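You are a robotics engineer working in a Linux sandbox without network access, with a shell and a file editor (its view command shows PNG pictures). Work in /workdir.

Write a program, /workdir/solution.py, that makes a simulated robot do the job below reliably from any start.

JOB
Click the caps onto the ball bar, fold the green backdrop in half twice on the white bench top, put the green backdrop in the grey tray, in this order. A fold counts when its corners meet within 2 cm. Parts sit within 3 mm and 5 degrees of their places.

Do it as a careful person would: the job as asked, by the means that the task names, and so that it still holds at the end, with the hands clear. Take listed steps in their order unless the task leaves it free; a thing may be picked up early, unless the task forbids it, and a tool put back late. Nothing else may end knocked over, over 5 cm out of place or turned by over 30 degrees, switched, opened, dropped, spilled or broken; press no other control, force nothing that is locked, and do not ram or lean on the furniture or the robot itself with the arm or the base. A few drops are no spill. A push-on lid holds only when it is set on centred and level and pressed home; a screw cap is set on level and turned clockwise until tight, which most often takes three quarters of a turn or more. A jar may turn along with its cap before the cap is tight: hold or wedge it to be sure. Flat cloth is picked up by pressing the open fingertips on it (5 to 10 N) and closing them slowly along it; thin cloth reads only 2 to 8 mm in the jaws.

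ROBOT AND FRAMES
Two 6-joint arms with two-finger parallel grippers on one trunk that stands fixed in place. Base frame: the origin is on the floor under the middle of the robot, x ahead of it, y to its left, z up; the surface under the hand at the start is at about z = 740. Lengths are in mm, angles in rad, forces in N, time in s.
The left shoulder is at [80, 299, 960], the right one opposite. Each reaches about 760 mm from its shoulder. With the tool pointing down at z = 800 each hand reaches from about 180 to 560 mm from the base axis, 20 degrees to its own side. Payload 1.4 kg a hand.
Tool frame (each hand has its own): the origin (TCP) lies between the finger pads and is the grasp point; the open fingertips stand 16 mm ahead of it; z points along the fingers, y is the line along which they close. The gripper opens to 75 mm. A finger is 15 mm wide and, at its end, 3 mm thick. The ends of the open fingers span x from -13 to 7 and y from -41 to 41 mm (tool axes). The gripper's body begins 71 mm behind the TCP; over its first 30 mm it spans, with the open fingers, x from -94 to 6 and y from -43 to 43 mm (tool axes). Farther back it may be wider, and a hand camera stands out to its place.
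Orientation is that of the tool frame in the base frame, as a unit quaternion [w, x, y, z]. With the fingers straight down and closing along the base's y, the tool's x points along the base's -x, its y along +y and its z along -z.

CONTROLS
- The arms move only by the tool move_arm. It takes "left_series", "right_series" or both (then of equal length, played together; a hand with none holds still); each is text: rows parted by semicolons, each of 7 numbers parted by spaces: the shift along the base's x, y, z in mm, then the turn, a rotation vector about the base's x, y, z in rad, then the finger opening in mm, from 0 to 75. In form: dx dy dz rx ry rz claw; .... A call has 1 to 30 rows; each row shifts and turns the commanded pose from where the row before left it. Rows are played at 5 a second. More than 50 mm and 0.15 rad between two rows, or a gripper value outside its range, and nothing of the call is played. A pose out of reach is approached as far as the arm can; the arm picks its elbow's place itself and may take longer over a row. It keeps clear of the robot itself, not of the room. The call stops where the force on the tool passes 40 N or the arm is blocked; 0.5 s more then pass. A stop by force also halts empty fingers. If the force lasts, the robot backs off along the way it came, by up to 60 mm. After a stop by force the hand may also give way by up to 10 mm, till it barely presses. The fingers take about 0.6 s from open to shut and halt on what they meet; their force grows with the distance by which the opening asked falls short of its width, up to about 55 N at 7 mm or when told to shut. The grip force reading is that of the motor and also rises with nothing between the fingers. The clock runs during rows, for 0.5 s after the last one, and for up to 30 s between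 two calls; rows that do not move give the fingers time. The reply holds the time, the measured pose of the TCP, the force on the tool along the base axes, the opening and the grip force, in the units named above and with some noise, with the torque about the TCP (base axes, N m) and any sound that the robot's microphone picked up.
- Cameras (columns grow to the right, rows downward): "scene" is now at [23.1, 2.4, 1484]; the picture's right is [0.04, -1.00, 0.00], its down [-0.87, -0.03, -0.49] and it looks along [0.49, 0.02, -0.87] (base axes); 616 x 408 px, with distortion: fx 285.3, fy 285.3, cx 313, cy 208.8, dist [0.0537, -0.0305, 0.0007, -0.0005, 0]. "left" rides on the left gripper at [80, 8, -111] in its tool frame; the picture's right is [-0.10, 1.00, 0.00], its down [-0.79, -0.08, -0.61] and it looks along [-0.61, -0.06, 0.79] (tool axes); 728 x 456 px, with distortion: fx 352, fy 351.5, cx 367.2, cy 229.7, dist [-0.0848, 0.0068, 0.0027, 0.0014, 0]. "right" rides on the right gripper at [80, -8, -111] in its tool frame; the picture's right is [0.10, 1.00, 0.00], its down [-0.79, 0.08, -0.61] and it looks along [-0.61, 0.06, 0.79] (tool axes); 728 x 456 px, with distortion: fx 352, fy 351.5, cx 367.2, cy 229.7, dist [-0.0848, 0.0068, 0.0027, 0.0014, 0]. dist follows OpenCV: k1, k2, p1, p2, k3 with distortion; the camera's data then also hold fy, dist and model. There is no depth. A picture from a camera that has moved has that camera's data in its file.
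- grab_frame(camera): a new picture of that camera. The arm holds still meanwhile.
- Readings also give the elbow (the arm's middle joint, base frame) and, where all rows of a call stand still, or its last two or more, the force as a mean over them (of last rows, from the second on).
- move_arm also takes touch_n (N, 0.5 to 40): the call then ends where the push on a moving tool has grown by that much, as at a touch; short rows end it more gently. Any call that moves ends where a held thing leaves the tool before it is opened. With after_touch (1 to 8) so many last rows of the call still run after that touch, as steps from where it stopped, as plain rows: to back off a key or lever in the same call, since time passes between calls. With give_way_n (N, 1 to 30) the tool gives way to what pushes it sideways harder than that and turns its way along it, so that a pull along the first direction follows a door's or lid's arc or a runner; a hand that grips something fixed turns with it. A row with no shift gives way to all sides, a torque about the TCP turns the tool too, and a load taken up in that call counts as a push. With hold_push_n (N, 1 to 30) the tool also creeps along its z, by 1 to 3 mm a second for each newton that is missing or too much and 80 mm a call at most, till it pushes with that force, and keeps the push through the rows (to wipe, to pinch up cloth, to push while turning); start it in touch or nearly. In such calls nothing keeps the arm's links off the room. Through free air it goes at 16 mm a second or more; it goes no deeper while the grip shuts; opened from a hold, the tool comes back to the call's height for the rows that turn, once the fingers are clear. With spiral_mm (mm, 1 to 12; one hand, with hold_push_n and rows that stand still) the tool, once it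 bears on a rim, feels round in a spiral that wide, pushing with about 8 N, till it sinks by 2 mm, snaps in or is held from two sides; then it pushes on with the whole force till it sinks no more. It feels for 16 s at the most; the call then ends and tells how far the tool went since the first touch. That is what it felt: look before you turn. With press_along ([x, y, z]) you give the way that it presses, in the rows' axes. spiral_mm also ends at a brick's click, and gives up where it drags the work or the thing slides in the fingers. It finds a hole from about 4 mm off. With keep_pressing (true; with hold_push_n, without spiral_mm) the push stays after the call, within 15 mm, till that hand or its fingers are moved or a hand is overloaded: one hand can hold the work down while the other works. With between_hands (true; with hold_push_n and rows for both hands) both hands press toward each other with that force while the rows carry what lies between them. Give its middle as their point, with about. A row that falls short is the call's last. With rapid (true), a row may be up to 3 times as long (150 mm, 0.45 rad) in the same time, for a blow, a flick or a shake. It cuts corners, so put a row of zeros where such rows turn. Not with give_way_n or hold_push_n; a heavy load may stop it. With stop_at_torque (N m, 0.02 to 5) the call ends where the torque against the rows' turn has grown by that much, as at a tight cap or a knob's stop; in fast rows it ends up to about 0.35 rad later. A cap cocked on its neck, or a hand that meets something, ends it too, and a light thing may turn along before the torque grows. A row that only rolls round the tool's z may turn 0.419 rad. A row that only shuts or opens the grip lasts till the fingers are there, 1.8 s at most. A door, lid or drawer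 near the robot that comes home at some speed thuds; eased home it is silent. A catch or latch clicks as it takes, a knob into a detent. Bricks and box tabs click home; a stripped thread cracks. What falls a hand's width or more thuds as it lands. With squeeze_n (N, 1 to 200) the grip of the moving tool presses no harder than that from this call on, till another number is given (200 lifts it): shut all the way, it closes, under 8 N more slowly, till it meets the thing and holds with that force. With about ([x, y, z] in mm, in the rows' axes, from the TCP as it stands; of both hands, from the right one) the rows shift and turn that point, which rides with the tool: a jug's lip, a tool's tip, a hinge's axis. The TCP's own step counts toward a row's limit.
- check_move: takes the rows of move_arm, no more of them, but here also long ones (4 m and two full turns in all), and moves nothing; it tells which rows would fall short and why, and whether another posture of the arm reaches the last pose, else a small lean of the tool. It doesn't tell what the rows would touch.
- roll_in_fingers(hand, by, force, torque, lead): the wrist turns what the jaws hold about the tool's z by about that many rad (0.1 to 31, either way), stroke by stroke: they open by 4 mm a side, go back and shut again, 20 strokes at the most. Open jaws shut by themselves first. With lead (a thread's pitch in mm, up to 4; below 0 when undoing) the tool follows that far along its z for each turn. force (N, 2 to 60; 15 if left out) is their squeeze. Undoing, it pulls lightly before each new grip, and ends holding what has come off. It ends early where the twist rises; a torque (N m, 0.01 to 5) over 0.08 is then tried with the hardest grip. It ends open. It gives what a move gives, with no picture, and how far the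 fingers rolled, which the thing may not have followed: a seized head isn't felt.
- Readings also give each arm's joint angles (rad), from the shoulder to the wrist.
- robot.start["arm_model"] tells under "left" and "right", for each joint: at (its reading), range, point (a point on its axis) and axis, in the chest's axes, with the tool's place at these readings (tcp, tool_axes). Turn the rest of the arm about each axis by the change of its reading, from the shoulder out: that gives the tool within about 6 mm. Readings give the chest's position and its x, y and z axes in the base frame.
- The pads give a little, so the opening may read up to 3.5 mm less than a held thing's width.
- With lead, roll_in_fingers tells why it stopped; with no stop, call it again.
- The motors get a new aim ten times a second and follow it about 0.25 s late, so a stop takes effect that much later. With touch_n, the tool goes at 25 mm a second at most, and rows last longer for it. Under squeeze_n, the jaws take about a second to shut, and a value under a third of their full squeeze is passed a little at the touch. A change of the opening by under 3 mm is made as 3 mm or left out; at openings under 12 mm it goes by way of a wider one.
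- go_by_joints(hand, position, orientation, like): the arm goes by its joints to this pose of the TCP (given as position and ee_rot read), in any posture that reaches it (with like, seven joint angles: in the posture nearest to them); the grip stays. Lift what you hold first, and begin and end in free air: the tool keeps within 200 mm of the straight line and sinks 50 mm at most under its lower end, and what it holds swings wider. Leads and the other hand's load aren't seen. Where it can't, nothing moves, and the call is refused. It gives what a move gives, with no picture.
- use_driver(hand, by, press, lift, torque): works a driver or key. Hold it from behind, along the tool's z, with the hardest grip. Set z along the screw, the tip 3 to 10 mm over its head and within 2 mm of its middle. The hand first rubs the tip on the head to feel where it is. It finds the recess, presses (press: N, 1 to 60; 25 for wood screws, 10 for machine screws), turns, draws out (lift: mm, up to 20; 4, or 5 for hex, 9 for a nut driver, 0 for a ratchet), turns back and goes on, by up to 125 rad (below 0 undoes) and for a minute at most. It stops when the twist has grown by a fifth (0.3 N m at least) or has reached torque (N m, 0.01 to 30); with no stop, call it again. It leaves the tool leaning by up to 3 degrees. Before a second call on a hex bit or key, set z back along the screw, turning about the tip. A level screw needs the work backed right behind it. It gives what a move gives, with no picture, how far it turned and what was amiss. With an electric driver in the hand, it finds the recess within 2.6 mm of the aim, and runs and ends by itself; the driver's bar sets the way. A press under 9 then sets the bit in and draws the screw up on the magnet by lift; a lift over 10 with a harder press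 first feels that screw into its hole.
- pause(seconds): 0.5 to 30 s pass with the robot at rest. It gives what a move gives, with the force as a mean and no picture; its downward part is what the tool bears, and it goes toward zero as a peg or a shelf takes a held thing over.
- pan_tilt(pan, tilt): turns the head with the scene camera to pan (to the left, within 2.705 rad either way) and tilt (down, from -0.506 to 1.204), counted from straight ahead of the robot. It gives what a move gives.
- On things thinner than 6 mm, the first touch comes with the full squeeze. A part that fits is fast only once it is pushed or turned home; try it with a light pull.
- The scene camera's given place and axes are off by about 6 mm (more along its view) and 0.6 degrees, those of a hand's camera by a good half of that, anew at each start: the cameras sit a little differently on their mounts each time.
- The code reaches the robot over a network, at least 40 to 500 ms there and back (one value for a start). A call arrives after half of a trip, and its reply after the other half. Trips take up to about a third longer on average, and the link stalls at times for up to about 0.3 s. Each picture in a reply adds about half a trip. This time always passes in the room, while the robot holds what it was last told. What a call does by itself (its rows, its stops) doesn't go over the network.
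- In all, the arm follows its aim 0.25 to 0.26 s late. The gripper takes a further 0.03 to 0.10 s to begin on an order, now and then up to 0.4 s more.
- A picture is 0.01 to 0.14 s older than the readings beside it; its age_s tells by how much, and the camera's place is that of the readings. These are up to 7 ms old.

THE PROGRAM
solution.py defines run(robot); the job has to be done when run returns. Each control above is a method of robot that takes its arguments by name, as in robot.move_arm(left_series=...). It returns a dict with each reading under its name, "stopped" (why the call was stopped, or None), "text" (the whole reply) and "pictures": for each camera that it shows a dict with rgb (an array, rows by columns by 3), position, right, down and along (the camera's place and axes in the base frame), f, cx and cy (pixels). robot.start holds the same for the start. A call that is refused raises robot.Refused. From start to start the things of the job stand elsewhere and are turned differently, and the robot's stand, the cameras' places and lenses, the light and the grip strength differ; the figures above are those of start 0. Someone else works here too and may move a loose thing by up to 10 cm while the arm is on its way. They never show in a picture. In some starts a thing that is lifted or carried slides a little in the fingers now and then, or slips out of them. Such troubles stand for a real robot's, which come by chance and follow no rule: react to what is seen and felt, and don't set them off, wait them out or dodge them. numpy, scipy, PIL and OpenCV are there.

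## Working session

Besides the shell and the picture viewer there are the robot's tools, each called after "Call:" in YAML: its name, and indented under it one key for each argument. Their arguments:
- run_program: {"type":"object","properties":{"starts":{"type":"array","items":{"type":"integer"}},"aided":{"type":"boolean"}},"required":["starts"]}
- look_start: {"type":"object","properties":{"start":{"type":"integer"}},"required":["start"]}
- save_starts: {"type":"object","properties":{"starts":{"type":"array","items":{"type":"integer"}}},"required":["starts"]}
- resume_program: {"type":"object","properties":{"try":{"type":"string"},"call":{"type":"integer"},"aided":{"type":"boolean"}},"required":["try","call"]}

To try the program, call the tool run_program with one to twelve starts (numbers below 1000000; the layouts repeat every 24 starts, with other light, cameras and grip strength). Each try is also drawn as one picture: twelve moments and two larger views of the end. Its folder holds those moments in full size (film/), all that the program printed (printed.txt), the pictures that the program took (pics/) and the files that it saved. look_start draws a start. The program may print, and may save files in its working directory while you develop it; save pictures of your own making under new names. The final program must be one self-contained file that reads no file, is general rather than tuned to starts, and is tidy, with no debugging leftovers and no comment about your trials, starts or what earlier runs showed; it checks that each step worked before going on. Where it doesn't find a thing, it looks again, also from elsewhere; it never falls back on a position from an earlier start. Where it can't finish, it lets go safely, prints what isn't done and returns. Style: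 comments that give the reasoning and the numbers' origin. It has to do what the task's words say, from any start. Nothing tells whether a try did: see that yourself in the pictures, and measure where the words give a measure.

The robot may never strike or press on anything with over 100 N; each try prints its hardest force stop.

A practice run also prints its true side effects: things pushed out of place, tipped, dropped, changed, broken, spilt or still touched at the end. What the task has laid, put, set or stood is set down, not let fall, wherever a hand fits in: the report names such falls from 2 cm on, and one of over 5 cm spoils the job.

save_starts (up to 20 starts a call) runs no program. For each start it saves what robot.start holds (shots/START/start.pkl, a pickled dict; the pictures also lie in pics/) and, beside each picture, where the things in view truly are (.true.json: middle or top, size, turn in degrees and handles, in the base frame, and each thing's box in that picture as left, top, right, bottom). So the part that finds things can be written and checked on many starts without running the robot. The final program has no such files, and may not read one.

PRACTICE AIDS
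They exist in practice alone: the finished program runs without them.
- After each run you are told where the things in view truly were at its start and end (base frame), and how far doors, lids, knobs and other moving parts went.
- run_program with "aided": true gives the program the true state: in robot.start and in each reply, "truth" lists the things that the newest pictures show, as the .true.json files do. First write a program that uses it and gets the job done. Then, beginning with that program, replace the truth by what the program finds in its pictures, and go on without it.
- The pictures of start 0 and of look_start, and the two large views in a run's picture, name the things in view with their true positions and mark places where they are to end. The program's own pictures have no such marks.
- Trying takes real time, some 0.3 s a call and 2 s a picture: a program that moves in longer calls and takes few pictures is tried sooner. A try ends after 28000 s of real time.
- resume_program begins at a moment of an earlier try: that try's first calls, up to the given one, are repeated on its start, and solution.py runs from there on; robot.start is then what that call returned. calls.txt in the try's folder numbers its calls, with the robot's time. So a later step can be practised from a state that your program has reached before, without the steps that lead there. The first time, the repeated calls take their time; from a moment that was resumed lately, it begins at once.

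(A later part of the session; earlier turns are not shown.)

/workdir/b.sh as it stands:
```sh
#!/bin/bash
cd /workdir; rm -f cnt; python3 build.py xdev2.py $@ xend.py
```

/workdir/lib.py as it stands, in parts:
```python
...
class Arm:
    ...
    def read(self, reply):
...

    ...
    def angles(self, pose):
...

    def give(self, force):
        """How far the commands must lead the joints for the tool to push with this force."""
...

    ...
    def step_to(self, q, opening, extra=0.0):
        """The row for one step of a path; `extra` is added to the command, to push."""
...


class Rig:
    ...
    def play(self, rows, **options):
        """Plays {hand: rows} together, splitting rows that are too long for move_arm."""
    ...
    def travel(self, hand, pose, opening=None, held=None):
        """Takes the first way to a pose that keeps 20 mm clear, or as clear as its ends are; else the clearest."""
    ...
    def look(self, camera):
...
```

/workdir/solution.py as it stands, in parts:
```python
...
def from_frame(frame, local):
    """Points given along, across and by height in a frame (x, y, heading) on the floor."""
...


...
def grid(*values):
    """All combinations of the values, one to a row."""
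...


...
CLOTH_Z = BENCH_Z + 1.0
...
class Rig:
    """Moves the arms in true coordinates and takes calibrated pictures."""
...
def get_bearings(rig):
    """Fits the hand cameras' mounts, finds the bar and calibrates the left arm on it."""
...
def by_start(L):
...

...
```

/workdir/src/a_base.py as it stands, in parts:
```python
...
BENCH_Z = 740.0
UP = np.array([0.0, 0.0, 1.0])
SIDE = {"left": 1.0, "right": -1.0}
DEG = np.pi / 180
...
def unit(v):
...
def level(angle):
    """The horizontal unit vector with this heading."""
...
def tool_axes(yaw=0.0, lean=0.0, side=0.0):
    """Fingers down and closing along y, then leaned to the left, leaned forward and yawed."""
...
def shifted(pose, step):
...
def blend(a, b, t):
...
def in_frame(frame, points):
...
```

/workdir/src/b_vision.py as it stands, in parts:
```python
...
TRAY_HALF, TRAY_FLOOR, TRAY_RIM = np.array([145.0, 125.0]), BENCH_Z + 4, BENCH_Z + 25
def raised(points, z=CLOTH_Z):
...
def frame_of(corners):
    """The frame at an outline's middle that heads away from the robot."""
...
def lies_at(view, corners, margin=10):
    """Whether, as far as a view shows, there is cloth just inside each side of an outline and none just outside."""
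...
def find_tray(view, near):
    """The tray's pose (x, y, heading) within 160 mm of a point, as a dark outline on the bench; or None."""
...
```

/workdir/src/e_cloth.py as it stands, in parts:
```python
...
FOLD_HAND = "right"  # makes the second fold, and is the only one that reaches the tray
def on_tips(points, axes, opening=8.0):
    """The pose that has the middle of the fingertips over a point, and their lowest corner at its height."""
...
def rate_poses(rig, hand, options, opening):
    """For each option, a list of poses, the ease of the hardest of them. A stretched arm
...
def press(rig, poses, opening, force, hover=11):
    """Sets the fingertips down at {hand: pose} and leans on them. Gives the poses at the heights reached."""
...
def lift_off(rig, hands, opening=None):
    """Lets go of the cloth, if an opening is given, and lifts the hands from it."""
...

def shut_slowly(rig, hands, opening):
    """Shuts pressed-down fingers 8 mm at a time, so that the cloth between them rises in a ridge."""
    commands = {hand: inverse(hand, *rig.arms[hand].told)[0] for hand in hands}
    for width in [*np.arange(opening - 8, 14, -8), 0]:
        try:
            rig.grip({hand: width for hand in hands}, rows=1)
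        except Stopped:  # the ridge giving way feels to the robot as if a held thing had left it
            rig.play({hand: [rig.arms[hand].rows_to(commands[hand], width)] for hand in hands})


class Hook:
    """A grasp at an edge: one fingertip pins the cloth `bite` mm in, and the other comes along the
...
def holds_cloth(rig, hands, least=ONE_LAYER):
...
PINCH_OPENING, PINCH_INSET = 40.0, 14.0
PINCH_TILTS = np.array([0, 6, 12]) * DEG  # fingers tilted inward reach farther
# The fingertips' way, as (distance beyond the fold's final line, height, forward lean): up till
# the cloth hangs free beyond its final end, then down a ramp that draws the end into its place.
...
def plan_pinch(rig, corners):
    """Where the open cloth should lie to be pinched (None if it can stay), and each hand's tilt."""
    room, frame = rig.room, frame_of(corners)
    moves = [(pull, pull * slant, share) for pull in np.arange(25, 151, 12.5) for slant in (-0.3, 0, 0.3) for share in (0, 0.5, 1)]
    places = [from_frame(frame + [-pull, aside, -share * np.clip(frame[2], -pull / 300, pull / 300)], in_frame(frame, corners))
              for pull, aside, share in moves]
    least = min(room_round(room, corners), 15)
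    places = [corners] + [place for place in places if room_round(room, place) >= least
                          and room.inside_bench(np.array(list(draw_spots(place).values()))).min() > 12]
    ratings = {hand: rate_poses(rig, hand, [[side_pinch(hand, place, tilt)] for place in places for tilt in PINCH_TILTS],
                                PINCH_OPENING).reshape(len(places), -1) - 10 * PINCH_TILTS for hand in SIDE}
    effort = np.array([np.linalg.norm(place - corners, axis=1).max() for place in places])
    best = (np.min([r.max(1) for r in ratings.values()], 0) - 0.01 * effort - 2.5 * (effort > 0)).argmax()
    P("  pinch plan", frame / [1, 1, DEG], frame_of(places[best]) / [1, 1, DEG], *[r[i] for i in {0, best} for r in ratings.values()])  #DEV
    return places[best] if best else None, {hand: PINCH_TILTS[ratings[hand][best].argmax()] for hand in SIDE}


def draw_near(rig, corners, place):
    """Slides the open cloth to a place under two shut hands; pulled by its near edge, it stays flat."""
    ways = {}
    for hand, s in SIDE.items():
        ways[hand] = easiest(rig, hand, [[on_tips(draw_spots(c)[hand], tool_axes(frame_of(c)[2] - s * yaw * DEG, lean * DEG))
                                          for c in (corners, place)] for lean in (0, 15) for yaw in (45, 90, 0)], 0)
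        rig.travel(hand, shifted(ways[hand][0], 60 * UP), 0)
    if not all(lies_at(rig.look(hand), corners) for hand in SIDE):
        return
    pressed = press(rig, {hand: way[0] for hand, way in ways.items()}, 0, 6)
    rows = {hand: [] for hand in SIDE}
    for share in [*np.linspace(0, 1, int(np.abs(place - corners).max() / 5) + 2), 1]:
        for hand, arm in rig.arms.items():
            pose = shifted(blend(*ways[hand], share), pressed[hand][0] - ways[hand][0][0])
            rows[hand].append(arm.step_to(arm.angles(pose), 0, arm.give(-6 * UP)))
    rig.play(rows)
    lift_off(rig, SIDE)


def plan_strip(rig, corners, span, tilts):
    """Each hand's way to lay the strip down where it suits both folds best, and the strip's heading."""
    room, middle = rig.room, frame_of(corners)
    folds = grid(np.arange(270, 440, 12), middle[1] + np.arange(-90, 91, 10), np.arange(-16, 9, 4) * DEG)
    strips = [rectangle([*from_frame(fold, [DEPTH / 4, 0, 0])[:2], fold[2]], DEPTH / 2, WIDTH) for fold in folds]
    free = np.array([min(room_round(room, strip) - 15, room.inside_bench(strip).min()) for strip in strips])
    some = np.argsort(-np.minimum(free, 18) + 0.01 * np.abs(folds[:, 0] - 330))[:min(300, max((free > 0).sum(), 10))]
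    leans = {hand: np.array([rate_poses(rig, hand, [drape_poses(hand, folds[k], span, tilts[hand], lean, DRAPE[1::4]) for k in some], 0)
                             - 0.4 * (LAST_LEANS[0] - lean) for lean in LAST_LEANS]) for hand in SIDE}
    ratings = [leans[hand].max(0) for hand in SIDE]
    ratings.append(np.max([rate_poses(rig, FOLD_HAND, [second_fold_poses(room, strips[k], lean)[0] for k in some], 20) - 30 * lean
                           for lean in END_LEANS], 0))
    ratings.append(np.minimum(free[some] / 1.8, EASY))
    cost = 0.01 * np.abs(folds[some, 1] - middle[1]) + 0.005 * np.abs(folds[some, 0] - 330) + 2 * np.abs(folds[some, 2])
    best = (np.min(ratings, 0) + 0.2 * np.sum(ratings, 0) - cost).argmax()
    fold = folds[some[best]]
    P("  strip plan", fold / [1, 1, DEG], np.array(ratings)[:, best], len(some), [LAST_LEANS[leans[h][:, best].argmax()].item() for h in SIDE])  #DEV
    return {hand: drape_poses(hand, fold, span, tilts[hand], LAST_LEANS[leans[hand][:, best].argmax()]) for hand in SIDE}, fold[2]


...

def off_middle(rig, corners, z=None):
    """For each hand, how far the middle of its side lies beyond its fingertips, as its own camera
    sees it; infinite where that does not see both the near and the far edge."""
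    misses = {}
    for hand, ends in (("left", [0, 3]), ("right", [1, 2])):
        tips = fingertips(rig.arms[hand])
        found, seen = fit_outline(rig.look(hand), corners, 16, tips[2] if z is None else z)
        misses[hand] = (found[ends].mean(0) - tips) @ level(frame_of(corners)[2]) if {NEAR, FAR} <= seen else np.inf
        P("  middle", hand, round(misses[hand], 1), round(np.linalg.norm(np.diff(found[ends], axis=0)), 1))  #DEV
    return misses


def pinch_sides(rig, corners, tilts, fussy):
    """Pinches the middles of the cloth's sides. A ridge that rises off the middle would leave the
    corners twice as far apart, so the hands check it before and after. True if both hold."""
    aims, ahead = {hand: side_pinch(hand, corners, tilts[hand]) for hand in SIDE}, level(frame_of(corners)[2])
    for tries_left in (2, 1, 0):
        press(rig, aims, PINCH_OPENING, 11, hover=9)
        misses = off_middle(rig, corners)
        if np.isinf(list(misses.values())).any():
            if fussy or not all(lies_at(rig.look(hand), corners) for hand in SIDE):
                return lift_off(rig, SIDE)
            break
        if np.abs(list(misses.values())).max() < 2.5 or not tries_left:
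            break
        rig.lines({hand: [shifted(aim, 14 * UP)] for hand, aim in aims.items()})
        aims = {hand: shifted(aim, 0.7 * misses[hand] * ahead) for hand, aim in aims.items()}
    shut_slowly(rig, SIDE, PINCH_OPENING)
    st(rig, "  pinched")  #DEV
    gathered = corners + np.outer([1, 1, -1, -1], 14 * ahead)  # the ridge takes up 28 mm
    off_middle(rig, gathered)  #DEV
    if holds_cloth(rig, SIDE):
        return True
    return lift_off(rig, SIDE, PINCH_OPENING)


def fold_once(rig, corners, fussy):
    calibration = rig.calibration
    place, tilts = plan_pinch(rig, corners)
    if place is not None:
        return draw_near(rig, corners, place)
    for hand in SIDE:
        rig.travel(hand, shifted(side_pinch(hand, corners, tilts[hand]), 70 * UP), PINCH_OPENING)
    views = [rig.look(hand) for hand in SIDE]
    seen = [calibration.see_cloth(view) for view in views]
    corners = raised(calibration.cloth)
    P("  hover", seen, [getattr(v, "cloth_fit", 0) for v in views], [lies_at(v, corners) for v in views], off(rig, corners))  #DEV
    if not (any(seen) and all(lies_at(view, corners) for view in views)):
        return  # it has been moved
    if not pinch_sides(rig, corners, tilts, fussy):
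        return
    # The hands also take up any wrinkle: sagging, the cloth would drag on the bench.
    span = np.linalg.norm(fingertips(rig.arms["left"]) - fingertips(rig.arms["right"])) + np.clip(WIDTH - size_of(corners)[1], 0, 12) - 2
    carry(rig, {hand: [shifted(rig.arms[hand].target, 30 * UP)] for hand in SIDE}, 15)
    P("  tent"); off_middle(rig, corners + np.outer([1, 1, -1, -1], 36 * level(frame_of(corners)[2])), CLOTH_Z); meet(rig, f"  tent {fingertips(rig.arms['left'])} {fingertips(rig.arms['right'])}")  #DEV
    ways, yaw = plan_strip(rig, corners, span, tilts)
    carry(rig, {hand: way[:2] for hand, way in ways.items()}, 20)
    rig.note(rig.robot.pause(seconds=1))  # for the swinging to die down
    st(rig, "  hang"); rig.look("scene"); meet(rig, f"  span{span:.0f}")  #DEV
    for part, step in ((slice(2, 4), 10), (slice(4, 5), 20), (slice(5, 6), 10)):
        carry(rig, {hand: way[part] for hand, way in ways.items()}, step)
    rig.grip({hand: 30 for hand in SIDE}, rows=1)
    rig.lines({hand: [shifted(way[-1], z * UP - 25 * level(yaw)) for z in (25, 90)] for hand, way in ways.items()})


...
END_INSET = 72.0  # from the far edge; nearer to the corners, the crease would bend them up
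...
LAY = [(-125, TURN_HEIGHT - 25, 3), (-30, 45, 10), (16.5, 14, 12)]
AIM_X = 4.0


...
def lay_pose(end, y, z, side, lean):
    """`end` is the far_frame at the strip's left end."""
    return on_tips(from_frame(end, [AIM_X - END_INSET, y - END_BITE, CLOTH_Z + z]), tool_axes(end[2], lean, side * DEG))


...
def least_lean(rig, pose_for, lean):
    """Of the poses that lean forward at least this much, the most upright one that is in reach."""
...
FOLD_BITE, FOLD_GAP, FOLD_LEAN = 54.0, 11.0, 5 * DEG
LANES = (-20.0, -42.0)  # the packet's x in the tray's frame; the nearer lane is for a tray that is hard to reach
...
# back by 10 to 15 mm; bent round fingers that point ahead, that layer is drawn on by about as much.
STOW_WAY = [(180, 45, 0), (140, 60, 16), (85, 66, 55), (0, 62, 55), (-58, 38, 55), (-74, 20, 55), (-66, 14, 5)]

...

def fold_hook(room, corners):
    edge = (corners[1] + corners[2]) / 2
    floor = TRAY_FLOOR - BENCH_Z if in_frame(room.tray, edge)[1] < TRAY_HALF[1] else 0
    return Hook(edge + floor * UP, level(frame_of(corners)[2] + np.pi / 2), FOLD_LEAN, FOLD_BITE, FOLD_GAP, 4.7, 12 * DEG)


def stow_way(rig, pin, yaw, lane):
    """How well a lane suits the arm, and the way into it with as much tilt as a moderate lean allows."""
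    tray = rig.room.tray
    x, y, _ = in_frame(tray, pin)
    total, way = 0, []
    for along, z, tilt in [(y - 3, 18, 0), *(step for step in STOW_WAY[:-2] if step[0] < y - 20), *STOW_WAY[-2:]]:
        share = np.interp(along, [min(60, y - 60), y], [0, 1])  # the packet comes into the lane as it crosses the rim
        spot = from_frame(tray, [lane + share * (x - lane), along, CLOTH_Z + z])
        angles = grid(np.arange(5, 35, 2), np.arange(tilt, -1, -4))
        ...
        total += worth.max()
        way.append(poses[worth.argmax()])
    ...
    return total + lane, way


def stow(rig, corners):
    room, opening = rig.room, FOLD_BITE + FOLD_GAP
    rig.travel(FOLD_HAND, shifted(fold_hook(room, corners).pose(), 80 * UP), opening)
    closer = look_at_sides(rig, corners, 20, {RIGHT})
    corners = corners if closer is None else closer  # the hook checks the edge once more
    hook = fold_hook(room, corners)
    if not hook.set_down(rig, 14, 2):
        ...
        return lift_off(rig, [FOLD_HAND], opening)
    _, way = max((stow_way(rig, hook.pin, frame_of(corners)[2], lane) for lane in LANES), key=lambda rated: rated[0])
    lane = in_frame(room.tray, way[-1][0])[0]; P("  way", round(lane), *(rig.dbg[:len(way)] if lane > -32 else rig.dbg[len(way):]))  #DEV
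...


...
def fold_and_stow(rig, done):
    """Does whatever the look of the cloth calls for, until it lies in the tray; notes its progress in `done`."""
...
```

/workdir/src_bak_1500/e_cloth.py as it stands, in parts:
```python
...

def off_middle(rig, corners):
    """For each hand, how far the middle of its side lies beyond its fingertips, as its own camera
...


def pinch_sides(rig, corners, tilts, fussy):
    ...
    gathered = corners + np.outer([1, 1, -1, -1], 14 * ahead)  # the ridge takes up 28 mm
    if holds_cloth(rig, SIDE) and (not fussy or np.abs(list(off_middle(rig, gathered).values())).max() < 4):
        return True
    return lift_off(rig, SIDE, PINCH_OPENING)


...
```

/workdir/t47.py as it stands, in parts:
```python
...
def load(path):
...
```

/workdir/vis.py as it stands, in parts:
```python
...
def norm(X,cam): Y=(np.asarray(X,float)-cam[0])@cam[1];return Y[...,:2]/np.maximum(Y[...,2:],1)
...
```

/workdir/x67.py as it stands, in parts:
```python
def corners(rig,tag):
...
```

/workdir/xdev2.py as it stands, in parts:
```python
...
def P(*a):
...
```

```bash
cd /workdir; python3 - <<'E'
s=open('src/e_cloth.py').read()
def rep(a,b):
    global s
    assert s.count(a)==1,(s.count(a),a)
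    s=s.replace(a,b)
def between(a,b,new):
    global s
    i=s.index(a);j=s.index(b,i);s=s[:i]+new+s[j:]
# drag primitive
rep('''def shut_slowly(rig''','''def drag(rig, ways):
    """Slides cloth under shut, pressed-down fingertips, from the first to the second of {hand: poses}.
    They are sent 10 mm farther, as the soft joints fall short by that much."""
    pressed = press(rig, {hand: way[0] for hand, way in ways.items()}, 0, 6, hover=14)
    length = max(np.linalg.norm(end[0] - start[0]) for start, end in ways.values())
    rows = {hand: [] for hand in ways}
    for gone in [*np.arange(5, length + 10, 5), length + 10, length + 10]:
        for hand, (start, end) in ways.items():
            arm = rig.arms[hand]
            pose = shifted(blend(start, end, gone / length), pressed[hand][0] - start[0])
            rows[hand].append(arm.step_to(arm.angles(pose), 0, arm.give(-6 * UP)))
    rig.play(rows)
    lift_off(rig, ways)


def shut_slowly(rig''')
between('    if not all(lies_at(rig.look(hand), corners) for hand in SIDE):\n        return\n    pressed','def plan_strip','''    if all(lies_at(rig.look(hand), corners) for hand in SIDE):
        drag(rig, ways)


''')
rep('''PINCH_TILTS = np.array([0, 6, 12]) * DEG  # fingers tilted inward reach farther
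''','''# Fingers tilted inward reach farther, but press with one corner only, and the cloth can then buckle
# beside them. So the cloth is rather drawn to where upright fingers reach it.
PINCH_TILTS = np.array([0, 6, 12]) * DEG
''')
rep(".min() > 12]",".min() > 20]")
rep("- 10 * PINCH_TILTS for hand in SIDE}","- 40 * PINCH_TILTS for hand in SIDE}")
rep('''    best = (np.min([r.max(1) for r in ratings.values()], 0) - 0.01 * effort - 2.5 * (effort > 0)).argmax()
''','''    can_stay = min(r[0, 0] for r in ratings.values()) > 2
    best = 0 if can_stay else (np.min([r.max(1) for r in ratings.values()], 0) - 0.01 * effort).argmax()
''')
rep("{hand: PINCH_TILTS[ratings[hand][best].argmax()] for hand in SIDE}","{hand: PINCH_TILTS[np.minimum(r[best], 2).argmax()] for hand, r in ratings.items()}")
rep("def off_middle(rig, corners, z=None):","def off_middle(rig, corners):");rep("tips[2] if z is None else z","tips[2]")
rep("""    off_middle(rig, gathered)  #DEV
    if holds_cloth(rig, SIDE):
""","""    if holds_cloth(rig, SIDE) and (not fussy or np.abs(list(off_middle(rig, gathered).values())).max() < 4):
""")
between('    P("  tent")','    ways, yaw = plan_strip','')
rep("AIM_X = 4.0\n","LAY_BEYOND = 4.0  # the hand aims this far beyond its place, as the end hangs toward the robot from leaning fingers\n");rep("[AIM_X - END_INSET","[LAY_BEYOND - END_INSET")
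rep("(-58, 38, 55), (-74, 20, 55), (-66, 14, 5)]","(-42, 38, 55), (-58, 20, 55), (-50, 14, 5)]")
between('def fold_hook','def stow_way','''def fold_hook(corners):
    return Hook(corners[1:3].mean(0), level(frame_of(corners)[2] + np.pi / 2), FOLD_LEAN, FOLD_BITE, FOLD_GAP, 4.7, 12 * DEG)


''')
rep("*(step for step in STOW_WAY[:-2] if step[0] < y - 20), *STOW_WAY[-2:]]:","*STOW_WAY]:")
rep("[min(60, y - 60), y]","[60, y]")
rep('''def stow(rig, corners):
    room, opening = rig.room, FOLD_BITE + FOLD_GAP
    rig.travel(FOLD_HAND, shifted(fold_hook(room, corners).pose(), 80 * UP), opening)
''','''def slide_packet(rig, corners, shift, floor):
    """Pulls the packet along by a point near its leading side."""
    spot = raised(corners.mean(0), floor + 6) + 60 * unit(shift)
    way = [least_lean(rig, lambda lean: on_tips(point, tool_axes(rig.room.tray[2], lean)), 0) for point in (spot, spot + shift)]
    rig.travel(FOLD_HAND, shifted(way[0], 60 * UP), 0)
    drag(rig, {FOLD_HAND: way})


def stow(rig, corners):
    room, opening = rig.room, FOLD_BITE + FOLD_GAP
    # A packet left on the rim is pulled on in, or else back to where the fingers have room at its fold.
    fold_y = in_frame(room.tray, corners[1:3].mean(0))[1]
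    if fold_y < 0:
        return slide_packet(rig, corners, raised(room.tray[:2]) - raised(corners.mean(0)), TRAY_FLOOR)
    if fold_y < TRAY_HALF[1] + 30:
        return slide_packet(rig, corners, (TRAY_HALF[1] + 60 - fold_y) * level(room.tray[2] + np.pi / 2), BENCH_Z)
    rig.travel(FOLD_HAND, shifted(fold_hook(corners).pose(), 80 * UP), opening)
''')
rep("hook = fold_hook(room, corners)","hook = fold_hook(corners)")
rep('''    _, way = max(''','''    _t = find_tray(_v := rig.look("scene"), room.tray); P("  occl", _t is not None and (_t - room.tray) / [1, 1, DEG], _v.tray_fit)  #DEV
    _, way = max(''')
open('src/e_cloth.py','w').write(s)
E
grep -n "def blend" -A5 src/a_base.py; grep -n "def raised" -A4 src/a_base.py; grep -n "def find_tray" -A45 src/b_vision.py | cut -c1-190
python3 - <<'E'
import json
print([(s,[int(x) for x in t['top'][:2]]) for s in range(24) for t in json.load(open(f'/workdir/shots/{s}/pics/000_scene.true.json'))['things'] if t['name']=='tray'])
E
```

```text
59:def blend(a, b, t):
60-    return a[0] + t * (b[0] - a[0]), turn(t * turn_between(a[1], b[1])) @ a[1]
61-
62-
63-def from_frame(frame, local):
64-    """Points given along, across and by height in a frame (x, y, heading) on the floor."""
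486:def find_tray(view, near):
487-    """The tray's pose (x, y, heading) within 160 mm of a point, as a dark outline on the bench; or None."""
488-    hidden = view.hidden | grown(view.green, 3)
489-    poses = grid(*(np.arange(-160, 161, 8) + c for c in near[:2]), np.arange(-24, 25, 6) * DEG)
490-    ring = np.vstack([grid((-1, 1), np.linspace(-0.85, 0.85, 7)), grid(np.linspace(-0.85, 0.85, 7), (-1, 1))])
491-    c, s, shades = np.cos(poses[:, 2:]), np.sin(poses[:, 2:]), []
492-    for margin in (-9, 15):  # just inside the outline and just outside it
493-        x, y = (ring * (TRAY_HALF + margin)).T
494-        points = np.stack([poses[:, :1] + c * x - s * y, poses[:, 1:2] + s * x + c * y, 0 * c * x + TRAY_RIM - 10], -1)
495-        shades.append(view.sample(np.where(hidden, np.nan, view.field["white"] + 0.02), view.pixels(points), np.nan))
496-    tray = poses[np.nan_to_num(np.clip(1 - shades[0] / shades[1], -0.25, 0.25)).sum(1).argmax()]
497-    pixel_size = np.linalg.norm(raised(tray) - view.pose[0]) / view.focal[0]
498-    scale = 1.0  # at the picture's edge, a slight error of the camera's axes changes sizes by some per cent
499-    for reach in np.array([18, 12, 8]) / pixel_size:
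500-        points, pixels, normals = view.outline(from_frame(tray, in_frame(tray, tray_body(tray)) * [scale, scale, 1]))
501-        found, strength = view.find_edges("dark", pixels, normals, reach, hidden)
502-        local, good = in_frame(tray, points), strength > 0.06
503-
504-        def misfit(y):
505-            return ((view.pixels(from_frame(tray + y[:3], local * [1 + y[3], 1 + y[3], 1])) - found) * normals).sum(1)[good]
506-
507-        step, _, r = robust_step(misfit, np.zeros(4), np.diag([0.01, 0.01, 100, 2500]), np.array([0.1, 0.1, 3e-4, 3e-4]), reach / 3)
508-        tray, scale = tray + step[:3], scale + step[3]
509-    fitting, shown = np.sum(np.abs(r) < 4.5 / pixel_size), np.sum(~view.sample(hidden, pixels, True))
510-    view.tray_fit = int(fitting), int(shown), round(100 * scale); view.dbg = pixels, found, good  #DEV
511-    return tray if fitting > max(0.65 * shown, 40) else None
512-
513-
514-# --------------------------------------------------------------------------------------
515-# Self-calibration
516-# --------------------------------------------------------------------------------------
517-
518-class Calibration:
519-    """A Kalman filter over the errors of the readings and the places of fixed landmarks.
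520-
521-    A joint's true angle is its reading plus an offset, a share of its travel, and play that
522-    depends on which way the motor pulls; the tool and the arm's root are some mm out of place
523-    too. Each picture of the bar, or of the cloth's corners, measures the camera's true pose
524-    and so corrects these. The usual values and their spreads are from fits to such pictures.
525-    """
526-
527-    ARM_USUAL = np.r_[np.array([0, -1.0, 0.8] + [0] * 9 + [-0.2, -0.09, -0.02, -0.1, -0.1, -0.07]) * DEG, 0.5, 0, -2.5, 0, 0, 0]
528-    ARM_SPREAD = np.r_[np.array([1.5, 0.8, 0.8, 3, 3, 3] + [0.6] * 6 + [0.08] * 6) * DEG, 1, 1, 2, 8, 4, 3]
529-    INDEX = {"left": np.arange(24), "right": np.arange(24, 48), "scene": np.arange(48, 54),
530-             "bar": np.arange(54, 57), "cloth": np.arange(57, 65)}
531-    VIEW_SPREAD = np.array([0.5] * 3 + [0.15 * DEG] * 3)  # what the model leaves unexplained
[(0, [412, -342]), (1, [464, -370]), (2, [565, -274]), (3, [536, -239]), (4, [534, -341]), (5, [395, -358]), (6, [404, -333]), (7, [553, -377]), (8, [537, -461]), (9, [513, -323]), (10, [436, -350]), (11, [524, -404]), (12, [549, -313]), (13, [487, -348]), (14, [507, -312]), (15, [506, -340]), (16, [548, -310]), (17, [390, -287]), (18, [554, -236]), (19, [502, -354]), (20, [511, -373]), (21, [559, -289]), (22, [598, -346]), (23, [508, -344])]
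```

```bash
cd /workdir; sed -i 's/^LAY_BEYOND = 4.0.*/LAY_BEYOND = 4.0  # the end comes to lie this much nearer to the robot than where the fingertips aim/' src/e_cloth.py
cat > x92.py <<'E'
XS=None;BAD=None
_sw=stow_way
def stow_way(rig,pin,yaw,lane):
    global STOW_WAY,BAD
    if BAD is not None and not getattr(rig,'bad',0)>=2:
        rig.bad=getattr(rig,'bad',0)+1;old=STOW_WAY;STOW_WAY=BAD;r=_sw(rig,pin,yaw,lane);STOW_WAY=old;return r
    if XS is None:return _sw(rig,pin,yaw,lane)
    tray=rig.room.tray;x,y,_=in_frame(tray,pin);way=[]
    for (along,z,tilt),lx in zip([(y-3,18,0),*STOW_WAY],[x,*XS]):
        share=np.interp(along,[60,y],[0,1]);spot=from_frame(tray,[lx,along,CLOTH_Z+z])
        angles=grid(np.arange(5,35,2),np.arange(tilt,-1,-4))
        poses=[on_tips(spot,tool_axes(tray[2]+share*(yaw-tray[2]),lean,-ahead)) for lean,ahead in angles*DEG]
        worth=50*np.minimum(rate_poses(rig,FOLD_HAND,[[p] for p in poses],20),2)+angles[:,1]-(angles[:,0]/5)**2
        way.append(poses[worth.argmax()]);rig.dbg+=[angles[worth.argmax()].astype(int).tolist()]
    return 0,way
def run(robot):
    by_start([((144,149,150,161),dict(XS=[-25,-50,-40,15,25,25,25])),
      ((146,),dict(BAD=[(180,45,0),(140,60,16),(85,66,55),(40,40,30),(25,14,5)])),
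      ((152,),dict(BAD=[(180,45,0),(140,60,16),(85,66,55),(0,62,55),(-70,38,55),(-92,20,55),(-90,14,5)])),
      ((159,),dict(BAD=[(180,45,0),(150,55,0),(145,45,0)]))])
    global LANES
    if int(__import__('os').getcwd().split('start')[-1]) in (168,173,174,185):LANES=(30.,30.)
    rig=Rig(robot);get_bearings(rig)
    fold_and_stow(rig,set())
E
./b.sh x92.py; python3 -m pyflakes solution.py 2>&1 | grep -v "may be undefined" | head; grep -n "def raised" -A4 src/*.py
```

```text
python3.13: No module named pyflakes
src/b_vision.py:359:def raised(points, z=CLOTH_Z):
src/b_vision.py-360-    points = np.asarray(points, float)[..., :2]
src/b_vision.py-361-    return np.concatenate([points, np.full_like(points[..., :1], z)], -1)
src/b_vision.py-362-
src/b_vision.py-363-
```

Call:
run_program:
  starts: [144,149,150,161,168,173,174,185,146,152,159,153]
  aided: true

```text
start 144: the program ran to its end; ended at 484 s after 293 calls; force stops 0; side effects: none; picture: runs/209_start144/film.png
truly, at the start (base frame, mm): sphere cap middle [653.0, 451.0, 759.0], turned -31.0 degrees; sphere cap middle [361.0, 394.0, 759.0], turned 169.0 degrees; sphere cap middle [281.0, 362.0, 759.0], turned -144.0 degrees; sphere cap middle [476.0, 379.0, 759.0], turned 149.0 degrees; green backdrop middle [440.0, 44.0, 741.0], its own corners [[278.0, 225.0, 741.0], [296.0, -154.0, 741.0], [604.0, -137.0, 741.0], [582.0, 241.0, 742.0]], 98% lying open; white bench top top [498.0, -295.0, 740.0], turned -90.0 degrees; tray top [412.0, -342.0, 744.0], turned -90.0 degrees; ball bar middle [383.0, 290.0, 771.0], turned -90.0 degrees; grey tray middle [412.0, -342.0, 752.0], turned -90.0 degrees
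truly, at the end (base frame, mm): sphere cap middle [653.0, 451.0, 759.0], turned -31.0 degrees; sphere cap middle [361.0, 394.0, 759.0], turned 169.0 degrees; sphere cap middle [281.0, 362.0, 759.0], turned -144.0 degrees; sphere cap middle [476.0, 379.0, 759.0], turned 149.0 degrees; green backdrop middle [432.0, -360.0, 749.0], its own corners [[503.0, -264.0, 745.0], [501.0, -261.0, 748.0], [504.0, -266.0, 746.0], [477.0, -268.0, 747.0]], 26% lying open; white bench top top [498.0, -295.0, 740.0], turned -90.0 degrees; tray top [412.0, -342.0, 744.0], turned -90.0 degrees; ball bar middle [383.0, 290.0, 771.0], turned -90.0 degrees; grey tray middle [412.0, -342.0, 752.0], turned -90.0 degrees

start 149: the program ran to its end; ended at 330 s after 178 calls; force stops 0; side effects: none; picture: runs/209_start149/film.png
truly, at the start (base frame, mm): sphere cap middle [363.0, 367.0, 759.0], turned -75.0 degrees; sphere cap middle [568.0, 369.0, 759.0], turned -92.0 degrees; sphere cap middle [272.0, 385.0, 759.0], turned 87.0 degrees; sphere cap middle [395.0, 459.0, 759.0], turned -61.0 degrees; green backdrop middle [439.0, 30.0, 741.0], its own corners [[249.0, 182.0, 741.0], [330.0, -189.0, 741.0], [631.0, -122.0, 741.0], [546.0, 247.0, 742.0]], 99% lying open; white bench top top [498.0, -295.0, 740.0], turned -90.0 degrees; tray top [395.0, -358.0, 744.0], turned -84.0 degrees; ball bar middle [383.0, 290.0, 771.0], turned -90.0 degrees
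truly, at the end (base frame, mm): sphere cap middle [363.0, 367.0, 759.0], turned -75.0 degrees; sphere cap middle [568.0, 369.0, 759.0], turned -92.0 degrees; sphere cap middle [272.0, 385.0, 759.0], turned 87.0 degrees; sphere cap middle [395.0, 459.0, 759.0], turned -61.0 degrees; green backdrop middle [418.0, -376.0, 749.0], its own corners [[488.0, -281.0, 745.0], [485.0, -287.0, 753.0], [483.0, -278.0, 752.0], [489.0, -284.0, 747.0]], 25% lying open; white bench top top [498.0, -295.0, 740.0], turned -90.0 degrees; tray top [395.0, -358.0, 744.0], turned -84.0 degrees; ball bar middle [383.0, 290.0, 771.0], turned -90.0 degrees; grey tray middle [395.0, -358.0, 752.0], turned -84.0 degrees

start 150: the program ran to its end; ended at 303 s after 168 calls; force stops 0; side effects: none; picture: runs/209_start150/film.png
truly, at the start (base frame, mm): sphere cap middle [308.0, 458.0, 759.0], turned -95.0 degrees; sphere cap middle [675.0, 287.0, 759.0], turned 16.0 degrees; sphere cap middle [237.0, 379.0, 759.0], turned 15.0 degrees; sphere cap middle [537.0, 457.0, 759.0], turned 102.0 degrees; green backdrop middle [433.0, 23.0, 741.0], its own corners [[256.0, 190.0, 741.0], [307.0, -187.0, 741.0], [612.0, -144.0, 741.0], [558.0, 231.0, 742.0]], 99% lying open; white bench top top [498.0, -295.0, 740.0], turned -90.0 degrees; tray top [404.0, -333.0, 744.0], turned -86.0 degrees; ball bar middle [383.0, 290.0, 771.0], turned -90.0 degrees; grey tray middle [404.0, -333.0, 752.0], turned -86.0 degrees
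truly, at the end (base frame, mm): sphere cap middle [308.0, 458.0, 759.0], turned -95.0 degrees; sphere cap middle [675.0, 287.0, 759.0], turned 16.0 degrees; sphere cap middle [237.0, 379.0, 759.0], turned 15.0 degrees; sphere cap middle [537.0, 457.0, 759.0], turned 102.0 degrees; green backdrop middle [428.0, -348.0, 748.0], its own corners [[473.0, -244.0, 745.0], [486.0, -244.0, 754.0], [482.0, -238.0, 753.0], [473.0, -247.0, 748.0]], 26% lying open; white bench top top [498.0, -295.0, 740.0], turned -90.0 degrees; tray top [404.0, -333.0, 744.0], turned -86.0 degrees; ball bar middle [383.0, 290.0, 771.0], turned -90.0 degrees; grey tray middle [404.0, -333.0, 752.0], turned -86.0 degrees

start 161: the program ran to its end; ended at 322 s after 203 calls; force stops 0; side effects: none; picture: runs/209_start161/film.png
truly, at the start (base frame, mm): sphere cap middle [508.0, 433.0, 759.0], turned -56.0 degrees; sphere cap middle [333.0, 426.0, 759.0], turned -16.0 degrees; sphere cap middle [365.0, 503.0, 759.0], turned -76.0 degrees; sphere cap middle [437.0, 438.0, 759.0], turned -80.0 degrees; green backdrop middle [439.0, 61.0, 741.0], its own corners [[267.0, 233.0, 741.0], [306.0, -145.0, 741.0], [612.0, -111.0, 741.0], [570.0, 265.0, 742.0]], 99% lying open; white bench top top [498.0, -245.0, 740.0], turned -90.0 degrees; tray top [390.0, -287.0, 744.0], turned -96.0 degrees; ball bar middle [383.0, 340.0, 771.0], turned -90.0 degrees; grey tray middle [390.0, -287.0, 752.0], turned -96.0 degrees
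truly, at the end (base frame, mm): sphere cap middle [508.0, 433.0, 759.0], turned -56.0 degrees; sphere cap middle [333.0, 426.0, 759.0], turned -16.0 degrees; sphere cap middle [365.0, 503.0, 759.0], turned -76.0 degrees; sphere cap middle [437.0, 438.0, 759.0], turned -80.0 degrees; green backdrop middle [413.0, -283.0, 748.0], its own corners [[491.0, -195.0, 745.0], [490.0, -200.0, 753.0], [487.0, -192.0, 749.0], [490.0, -197.0, 747.0]], 25% lying open; white bench top top [498.0, -245.0, 740.0], turned -90.0 degrees; tray top [390.0, -287.0, 744.0], turned -96.0 degrees; ball bar middle [383.0, 340.0, 771.0], turned -90.0 degrees; grey tray middle [390.0, -287.0, 752.0], turned -96.0 degrees; hexagon post middle [409.0, -496.0, 776.0], turned -90.0 degrees; hexagon post middle [351.0, -496.0, 776.0], turned -90.0 degrees; hexagon post middle [467.0, -496.0, 776.0], turned -90.0 degrees

start 168: the program ran to its end; ended at 297 s after 173 calls; force stops 0; side effects: none; picture: runs/209_start168/film.png
truly, at the start (base frame, mm): sphere cap middle [653.0, 451.0, 759.0], turned -31.0 degrees; sphere cap middle [361.0, 394.0, 759.0], turned 169.0 degrees; sphere cap middle [281.0, 362.0, 759.0], turned -144.0 degrees; sphere cap middle [476.0, 379.0, 759.0], turned 149.0 degrees; green backdrop middle [440.0, 44.0, 741.0], its own corners [[278.0, 225.0, 741.0], [296.0, -154.0, 741.0], [604.0, -137.0, 741.0], [582.0, 241.0, 742.0]], 98% lying open; white bench top top [498.0, -295.0, 740.0], turned -90.0 degrees; tray top [412.0, -342.0, 744.0], turned -90.0 degrees; ball bar middle [383.0, 290.0, 771.0], turned -90.0 degrees; grey tray middle [412.0, -342.0, 752.0], turned -90.0 degrees
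truly, at the end (base frame, mm): sphere cap middle [653.0, 451.0, 759.0], turned -31.0 degrees; sphere cap middle [361.0, 394.0, 759.0], turned 169.0 degrees; sphere cap middle [281.0, 362.0, 759.0], turned -144.0 degrees; sphere cap middle [476.0, 379.0, 759.0], turned 149.0 degrees; green backdrop middle [442.0, -359.0, 748.0], its own corners [[510.0, -265.0, 745.0], [512.0, -266.0, 753.0], [511.0, -261.0, 750.0], [509.0, -268.0, 747.0]], 25% lying open; white bench top top [498.0, -295.0, 740.0], turned -90.0 degrees; tray top [412.0, -342.0, 744.0], turned -90.0 degrees; ball bar middle [383.0, 290.0, 771.0], turned -90.0 degrees; grey tray middle [412.0, -342.0, 752.0], turned -90.0 degrees

start 173: the program ran to its end; ended at 339 s after 194 calls; force stops 0; side effects: none; picture: runs/209_start173/film.png
truly, at the start (base frame, mm): sphere cap middle [363.0, 367.0, 759.0], turned -75.0 degrees; sphere cap middle [568.0, 369.0, 759.0], turned -92.0 degrees; sphere cap middle [272.0, 385.0, 759.0], turned 87.0 degrees; sphere cap middle [395.0, 459.0, 759.0], turned -61.0 degrees; green backdrop middle [439.0, 30.0, 741.0], its own corners [[249.0, 182.0, 741.0], [330.0, -189.0, 741.0], [631.0, -122.0, 741.0], [546.0, 247.0, 742.0]], 99% lying open; white bench top top [498.0, -295.0, 740.0], turned -90.0 degrees; tray top [395.0, -358.0, 744.0], turned -84.0 degrees; ball bar middle [383.0, 290.0, 771.0], turned -90.0 degrees
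truly, at the end (base frame, mm): sphere cap middle [363.0, 367.0, 759.0], turned -75.0 degrees; sphere cap middle [568.0, 369.0, 759.0], turned -92.0 degrees; sphere cap middle [272.0, 385.0, 759.0], turned 87.0 degrees; sphere cap middle [395.0, 459.0, 759.0], turned -61.0 degrees; green backdrop middle [417.0, -371.0, 749.0], its own corners [[472.0, -265.0, 745.0], [475.0, -277.0, 753.0], [474.0, -268.0, 750.0], [472.0, -269.0, 748.0]], 25% lying open; white bench top top [498.0, -295.0, 740.0], turned -90.0 degrees; tray top [395.0, -358.0, 744.0], turned -84.0 degrees; ball bar middle [383.0, 290.0, 771.0], turned -90.0 degrees; grey tray middle [395.0, -358.0, 752.0], turned -84.0 degrees

start 174: the program ran to its end; ended at 337 s after 180 calls; force stops 0; side effects: none; picture: runs/209_start174/film.png
truly, at the start (base frame, mm): sphere cap middle [308.0, 458.0, 759.0], turned -95.0 degrees; sphere cap middle [675.0, 287.0, 759.0], turned 16.0 degrees; sphere cap middle [237.0, 379.0, 759.0], turned 15.0 degrees; sphere cap middle [537.0, 457.0, 759.0], turned 102.0 degrees; green backdrop middle [433.0, 23.0, 741.0], its own corners [[256.0, 190.0, 741.0], [307.0, -187.0, 741.0], [612.0, -144.0, 741.0], [558.0, 231.0, 742.0]], 99% lying open; white bench top top [498.0, -295.0, 740.0], turned -90.0 degrees; tray top [404.0, -333.0, 744.0], turned -86.0 degrees; ball bar middle [383.0, 290.0, 771.0], turned -90.0 degrees; grey tray middle [404.0, -333.0, 752.0], turned -86.0 degrees
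truly, at the end (base frame, mm): sphere cap middle [308.0, 458.0, 759.0], turned -95.0 degrees; sphere cap middle [675.0, 287.0, 759.0], turned 16.0 degrees; sphere cap middle [237.0, 379.0, 759.0], turned 15.0 degrees; sphere cap middle [537.0, 457.0, 759.0], turned 102.0 degrees; green backdrop middle [438.0, -346.0, 748.0], its own corners [[495.0, -245.0, 745.0], [505.0, -250.0, 753.0], [503.0, -244.0, 750.0], [495.0, -248.0, 747.0]], 26% lying open; white bench top top [498.0, -295.0, 740.0], turned -90.0 degrees; tray top [404.0, -333.0, 744.0], turned -86.0 degrees; ball bar middle [383.0, 290.0, 771.0], turned -90.0 degrees; grey tray middle [404.0, -333.0, 752.0], turned -86.0 degrees

start 185: the program ran to its end; ended at 373 s after 205 calls; force stops 0; side effects: none; picture: runs/209_start185/film.png
truly, at the start (base frame, mm): sphere cap middle [508.0, 433.0, 759.0], turned -56.0 degrees; sphere cap middle [333.0, 426.0, 759.0], turned -16.0 degrees; sphere cap middle [365.0, 503.0, 759.0], turned -76.0 degrees; sphere cap middle [437.0, 438.0, 759.0], turned -80.0 degrees; green backdrop middle [439.0, 61.0, 741.0], its own corners [[267.0, 233.0, 741.0], [306.0, -145.0, 741.0], [612.0, -111.0, 741.0], [570.0, 265.0, 742.0]], 99% lying open; white bench top top [498.0, -245.0, 740.0], turned -90.0 degrees; tray top [390.0, -287.0, 744.0], turned -96.0 degrees; red reject bin middle [-40.0, 711.0, 1010.0], turned 0.0 degrees; lid middle [-50.0, 681.0, 697.0], turned 0.0 degrees; ball bar middle [383.0, 340.0, 771.0], turned -90.0 degrees; grey tray middle [390.0, -287.0, 752.0], turned -96.0 degrees; spray can middle [-50.0, 681.0, 613.0], turned 0.0 degrees
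truly, at the end (base frame, mm): sphere cap middle [508.0, 433.0, 759.0], turned -56.0 degrees; sphere cap middle [333.0, 426.0, 759.0], turned -16.0 degrees; sphere cap middle [365.0, 503.0, 759.0], turned -76.0 degrees; sphere cap middle [437.0, 438.0, 759.0], turned -80.0 degrees; green backdrop middle [419.0, -280.0, 749.0], its own corners [[496.0, -195.0, 745.0], [496.0, -201.0, 752.0], [494.0, -181.0, 751.0], [495.0, -198.0, 747.0]], 25% lying open; white bench top top [498.0, -245.0, 740.0], turned -90.0 degrees; tray top [390.0, -287.0, 744.0], turned -96.0 degrees; ball bar middle [383.0, 340.0, 771.0], turned -90.0 degrees; grey tray middle [390.0, -287.0, 752.0], turned -96.0 degrees; hexagon post middle [409.0, -496.0, 776.0], turned -90.0 degrees; hexagon post middle [351.0, -496.0, 776.0], turned -90.0 degrees; hexagon post middle [467.0, -496.0, 776.0], turned -90.0 degrees; hexagon post middle [525.0, -496.0, 776.0], turned -90.0 degrees

start 146: the program ran to its end; ended at 372 s after 207 calls; force stops 0; side effects: none; picture: runs/209_start146/film.png
truly, at the start (base frame, mm): sphere cap middle [546.0, 408.0, 759.0], turned -100.0 degrees; sphere cap middle [461.0, 503.0, 759.0], turned 75.0 degrees; sphere cap middle [641.0, 464.0, 759.0], turned -38.0 degrees; sphere cap middle [444.0, 432.0, 759.0], turned -157.0 degrees; green backdrop middle [492.0, 82.0, 741.0], its own corners [[313.0, 247.0, 741.0], [368.0, -129.0, 741.0], [673.0, -83.0, 741.0], [615.0, 291.0, 742.0]], 99% lying open; white bench top top [598.0, -245.0, 740.0], turned -90.0 degrees; tray top [565.0, -274.0, 744.0], turned -85.0 degrees; ball bar middle [483.0, 340.0, 771.0], turned -90.0 degrees
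truly, at the end (base frame, mm): sphere cap middle [546.0, 408.0, 759.0], turned -100.0 degrees; sphere cap middle [461.0, 503.0, 759.0], turned 75.0 degrees; sphere cap middle [641.0, 464.0, 759.0], turned -38.0 degrees; sphere cap middle [444.0, 432.0, 759.0], turned -157.0 degrees; green backdrop middle [555.0, -261.0, 748.0], its own corners [[610.0, -156.0, 745.0], [616.0, -165.0, 752.0], [612.0, -157.0, 749.0], [611.0, -160.0, 747.0]], 26% lying open; white bench top top [598.0, -245.0, 740.0], turned -90.0 degrees; tray top [565.0, -274.0, 744.0], turned -85.0 degrees; ball bar middle [483.0, 340.0, 771.0], turned -90.0 degrees; hexagon post middle [451.0, -496.0, 776.0], turned -90.0 degrees; grey tray middle [565.0, -274.0, 752.0], turned -85.0 degrees; hexagon post middle [509.0, -496.0, 776.0], turned -90.0 degrees

start 152: the program ran to its end; ended at 360 s after 191 calls; force stops 0; side effects: none; picture: runs/209_start152/film.png
truly, at the start (base frame, mm): sphere cap middle [396.0, 356.0, 759.0], turned -61.0 degrees; sphere cap middle [517.0, 349.0, 759.0], turned 155.0 degrees; sphere cap middle [564.0, 278.0, 759.0], turned 156.0 degrees; sphere cap middle [723.0, 272.0, 759.0], turned 1.0 degrees; green backdrop middle [544.0, -51.0, 741.0], its own corners [[375.0, 124.0, 741.0], [408.0, -254.0, 741.0], [714.0, -226.0, 741.0], [679.0, 150.0, 742.0]], 99% lying open; white bench top top [648.0, -395.0, 740.0], turned -90.0 degrees; tray top [537.0, -461.0, 744.0], turned -85.0 degrees; ball bar middle [533.0, 190.0, 771.0], turned -90.0 degrees
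truly, at the end (base frame, mm): sphere cap middle [396.0, 356.0, 759.0], turned -61.0 degrees; sphere cap middle [517.0, 349.0, 759.0], turned 155.0 degrees; sphere cap middle [564.0, 278.0, 759.0], turned 156.0 degrees; sphere cap middle [723.0, 272.0, 759.0], turned 1.0 degrees; green backdrop middle [517.0, -494.0, 749.0], its own corners [[578.0, -395.0, 745.0], [584.0, -404.0, 752.0], [583.0, -395.0, 749.0], [578.0, -398.0, 747.0]], 25% lying open; white bench top top [648.0, -395.0, 740.0], turned -90.0 degrees; tray top [537.0, -461.0, 744.0], turned -85.0 degrees; ball bar middle [533.0, 190.0, 771.0], turned -90.0 degrees; red reject bin middle [110.0, 561.0, 1010.0], turned 0.0 degrees

start 159: the program ran to its end; ended at 401 s after 253 calls; force stops 0; side effects: none; picture: runs/209_start159/film.png
truly, at the start (base frame, mm): sphere cap middle [350.0, 372.0, 759.0], turned -45.0 degrees; sphere cap middle [578.0, 387.0, 759.0], turned 165.0 degrees; sphere cap middle [447.0, 442.0, 759.0], turned 16.0 degrees; sphere cap middle [781.0, 329.0, 759.0], turned -118.0 degrees; green backdrop middle [533.0, 34.0, 741.0], its own corners [[368.0, 212.0, 741.0], [393.0, -166.0, 741.0], [700.0, -145.0, 741.0], [672.0, 233.0, 742.0]], 99% lying open; white bench top top [598.0, -295.0, 740.0], turned -90.0 degrees; tray top [506.0, -340.0, 744.0], turned -98.0 degrees; ball bar middle [483.0, 290.0, 771.0], turned -90.0 degrees; grey tray middle [506.0, -340.0, 752.0], turned -98.0 degrees
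truly, at the end (base frame, mm): sphere cap middle [422.0, 340.0, 759.0], turned -95.0 degrees; sphere cap middle [578.0, 387.0, 759.0], turned 165.0 degrees; sphere cap middle [447.0, 442.0, 759.0], turned 16.0 degrees; sphere cap middle [781.0, 329.0, 759.0], turned -118.0 degrees; green backdrop middle [486.0, -338.0, 748.0], its own corners [[572.0, -248.0, 745.0], [566.0, -270.0, 753.0], [567.0, -260.0, 750.0], [571.0, -252.0, 748.0]], 26% lying open; white bench top top [598.0, -295.0, 740.0], turned -90.0 degrees; tray top [506.0, -340.0, 744.0], turned -98.0 degrees; ball bar middle [483.0, 290.0, 771.0], turned -90.0 degrees; grey tray middle [506.0, -340.0, 752.0], turned -98.0 degrees

start 153: the program ran to its end; ended at 343 s after 211 calls; force stops 0; side effects: none; picture: runs/209_start153/film.png
truly, at the start (base frame, mm): sphere cap middle [479.0, 461.0, 759.0], turned -106.0 degrees; sphere cap middle [410.0, 474.0, 759.0], turned -73.0 degrees; sphere cap middle [641.0, 430.0, 759.0], turned 80.0 degrees; sphere cap middle [327.0, 423.0, 759.0], turned 62.0 degrees; green backdrop middle [524.0, 84.0, 741.0], its own corners [[344.0, 247.0, 741.0], [402.0, -128.0, 741.0], [706.0, -79.0, 741.0], [645.0, 294.0, 742.0]], 99% lying open; tray top [513.0, -323.0, 744.0], turned -87.0 degrees; red reject bin middle [10.0, 711.0, 1010.0], turned 0.0 degrees; ball bar middle [433.0, 340.0, 771.0], turned -90.0 degrees; lid middle [0.0, 681.0, 697.0], turned 0.0 degrees
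truly, at the end (base frame, mm): sphere cap middle [479.0, 461.0, 759.0], turned -106.0 degrees; sphere cap middle [410.0, 474.0, 759.0], turned -73.0 degrees; sphere cap middle [641.0, 430.0, 759.0], turned 80.0 degrees; sphere cap middle [327.0, 423.0, 759.0], turned 62.0 degrees; green backdrop middle [491.0, -327.0, 750.0], its own corners [[563.0, -236.0, 745.0], [552.0, -231.0, 752.0], [552.0, -224.0, 751.0], [563.0, -242.0, 747.0]], 25% lying open; white bench top top [548.0, -245.0, 740.0], turned -90.0 degrees; tray top [513.0, -323.0, 744.0], turned -87.0 degrees; ball bar middle [433.0, 340.0, 771.0], turned -90.0 degrees; grey tray middle [513.0, -323.0, 752.0], turned -87.0 degrees; hexagon post middle [401.0, -496.0, 776.0], turned -90.0 degrees; hexagon post middle [459.0, -496.0, 776.0], turned -90.0 degrees; hexagon post middle [517.0, -496.0, 776.0], turned -90.0 degrees
```

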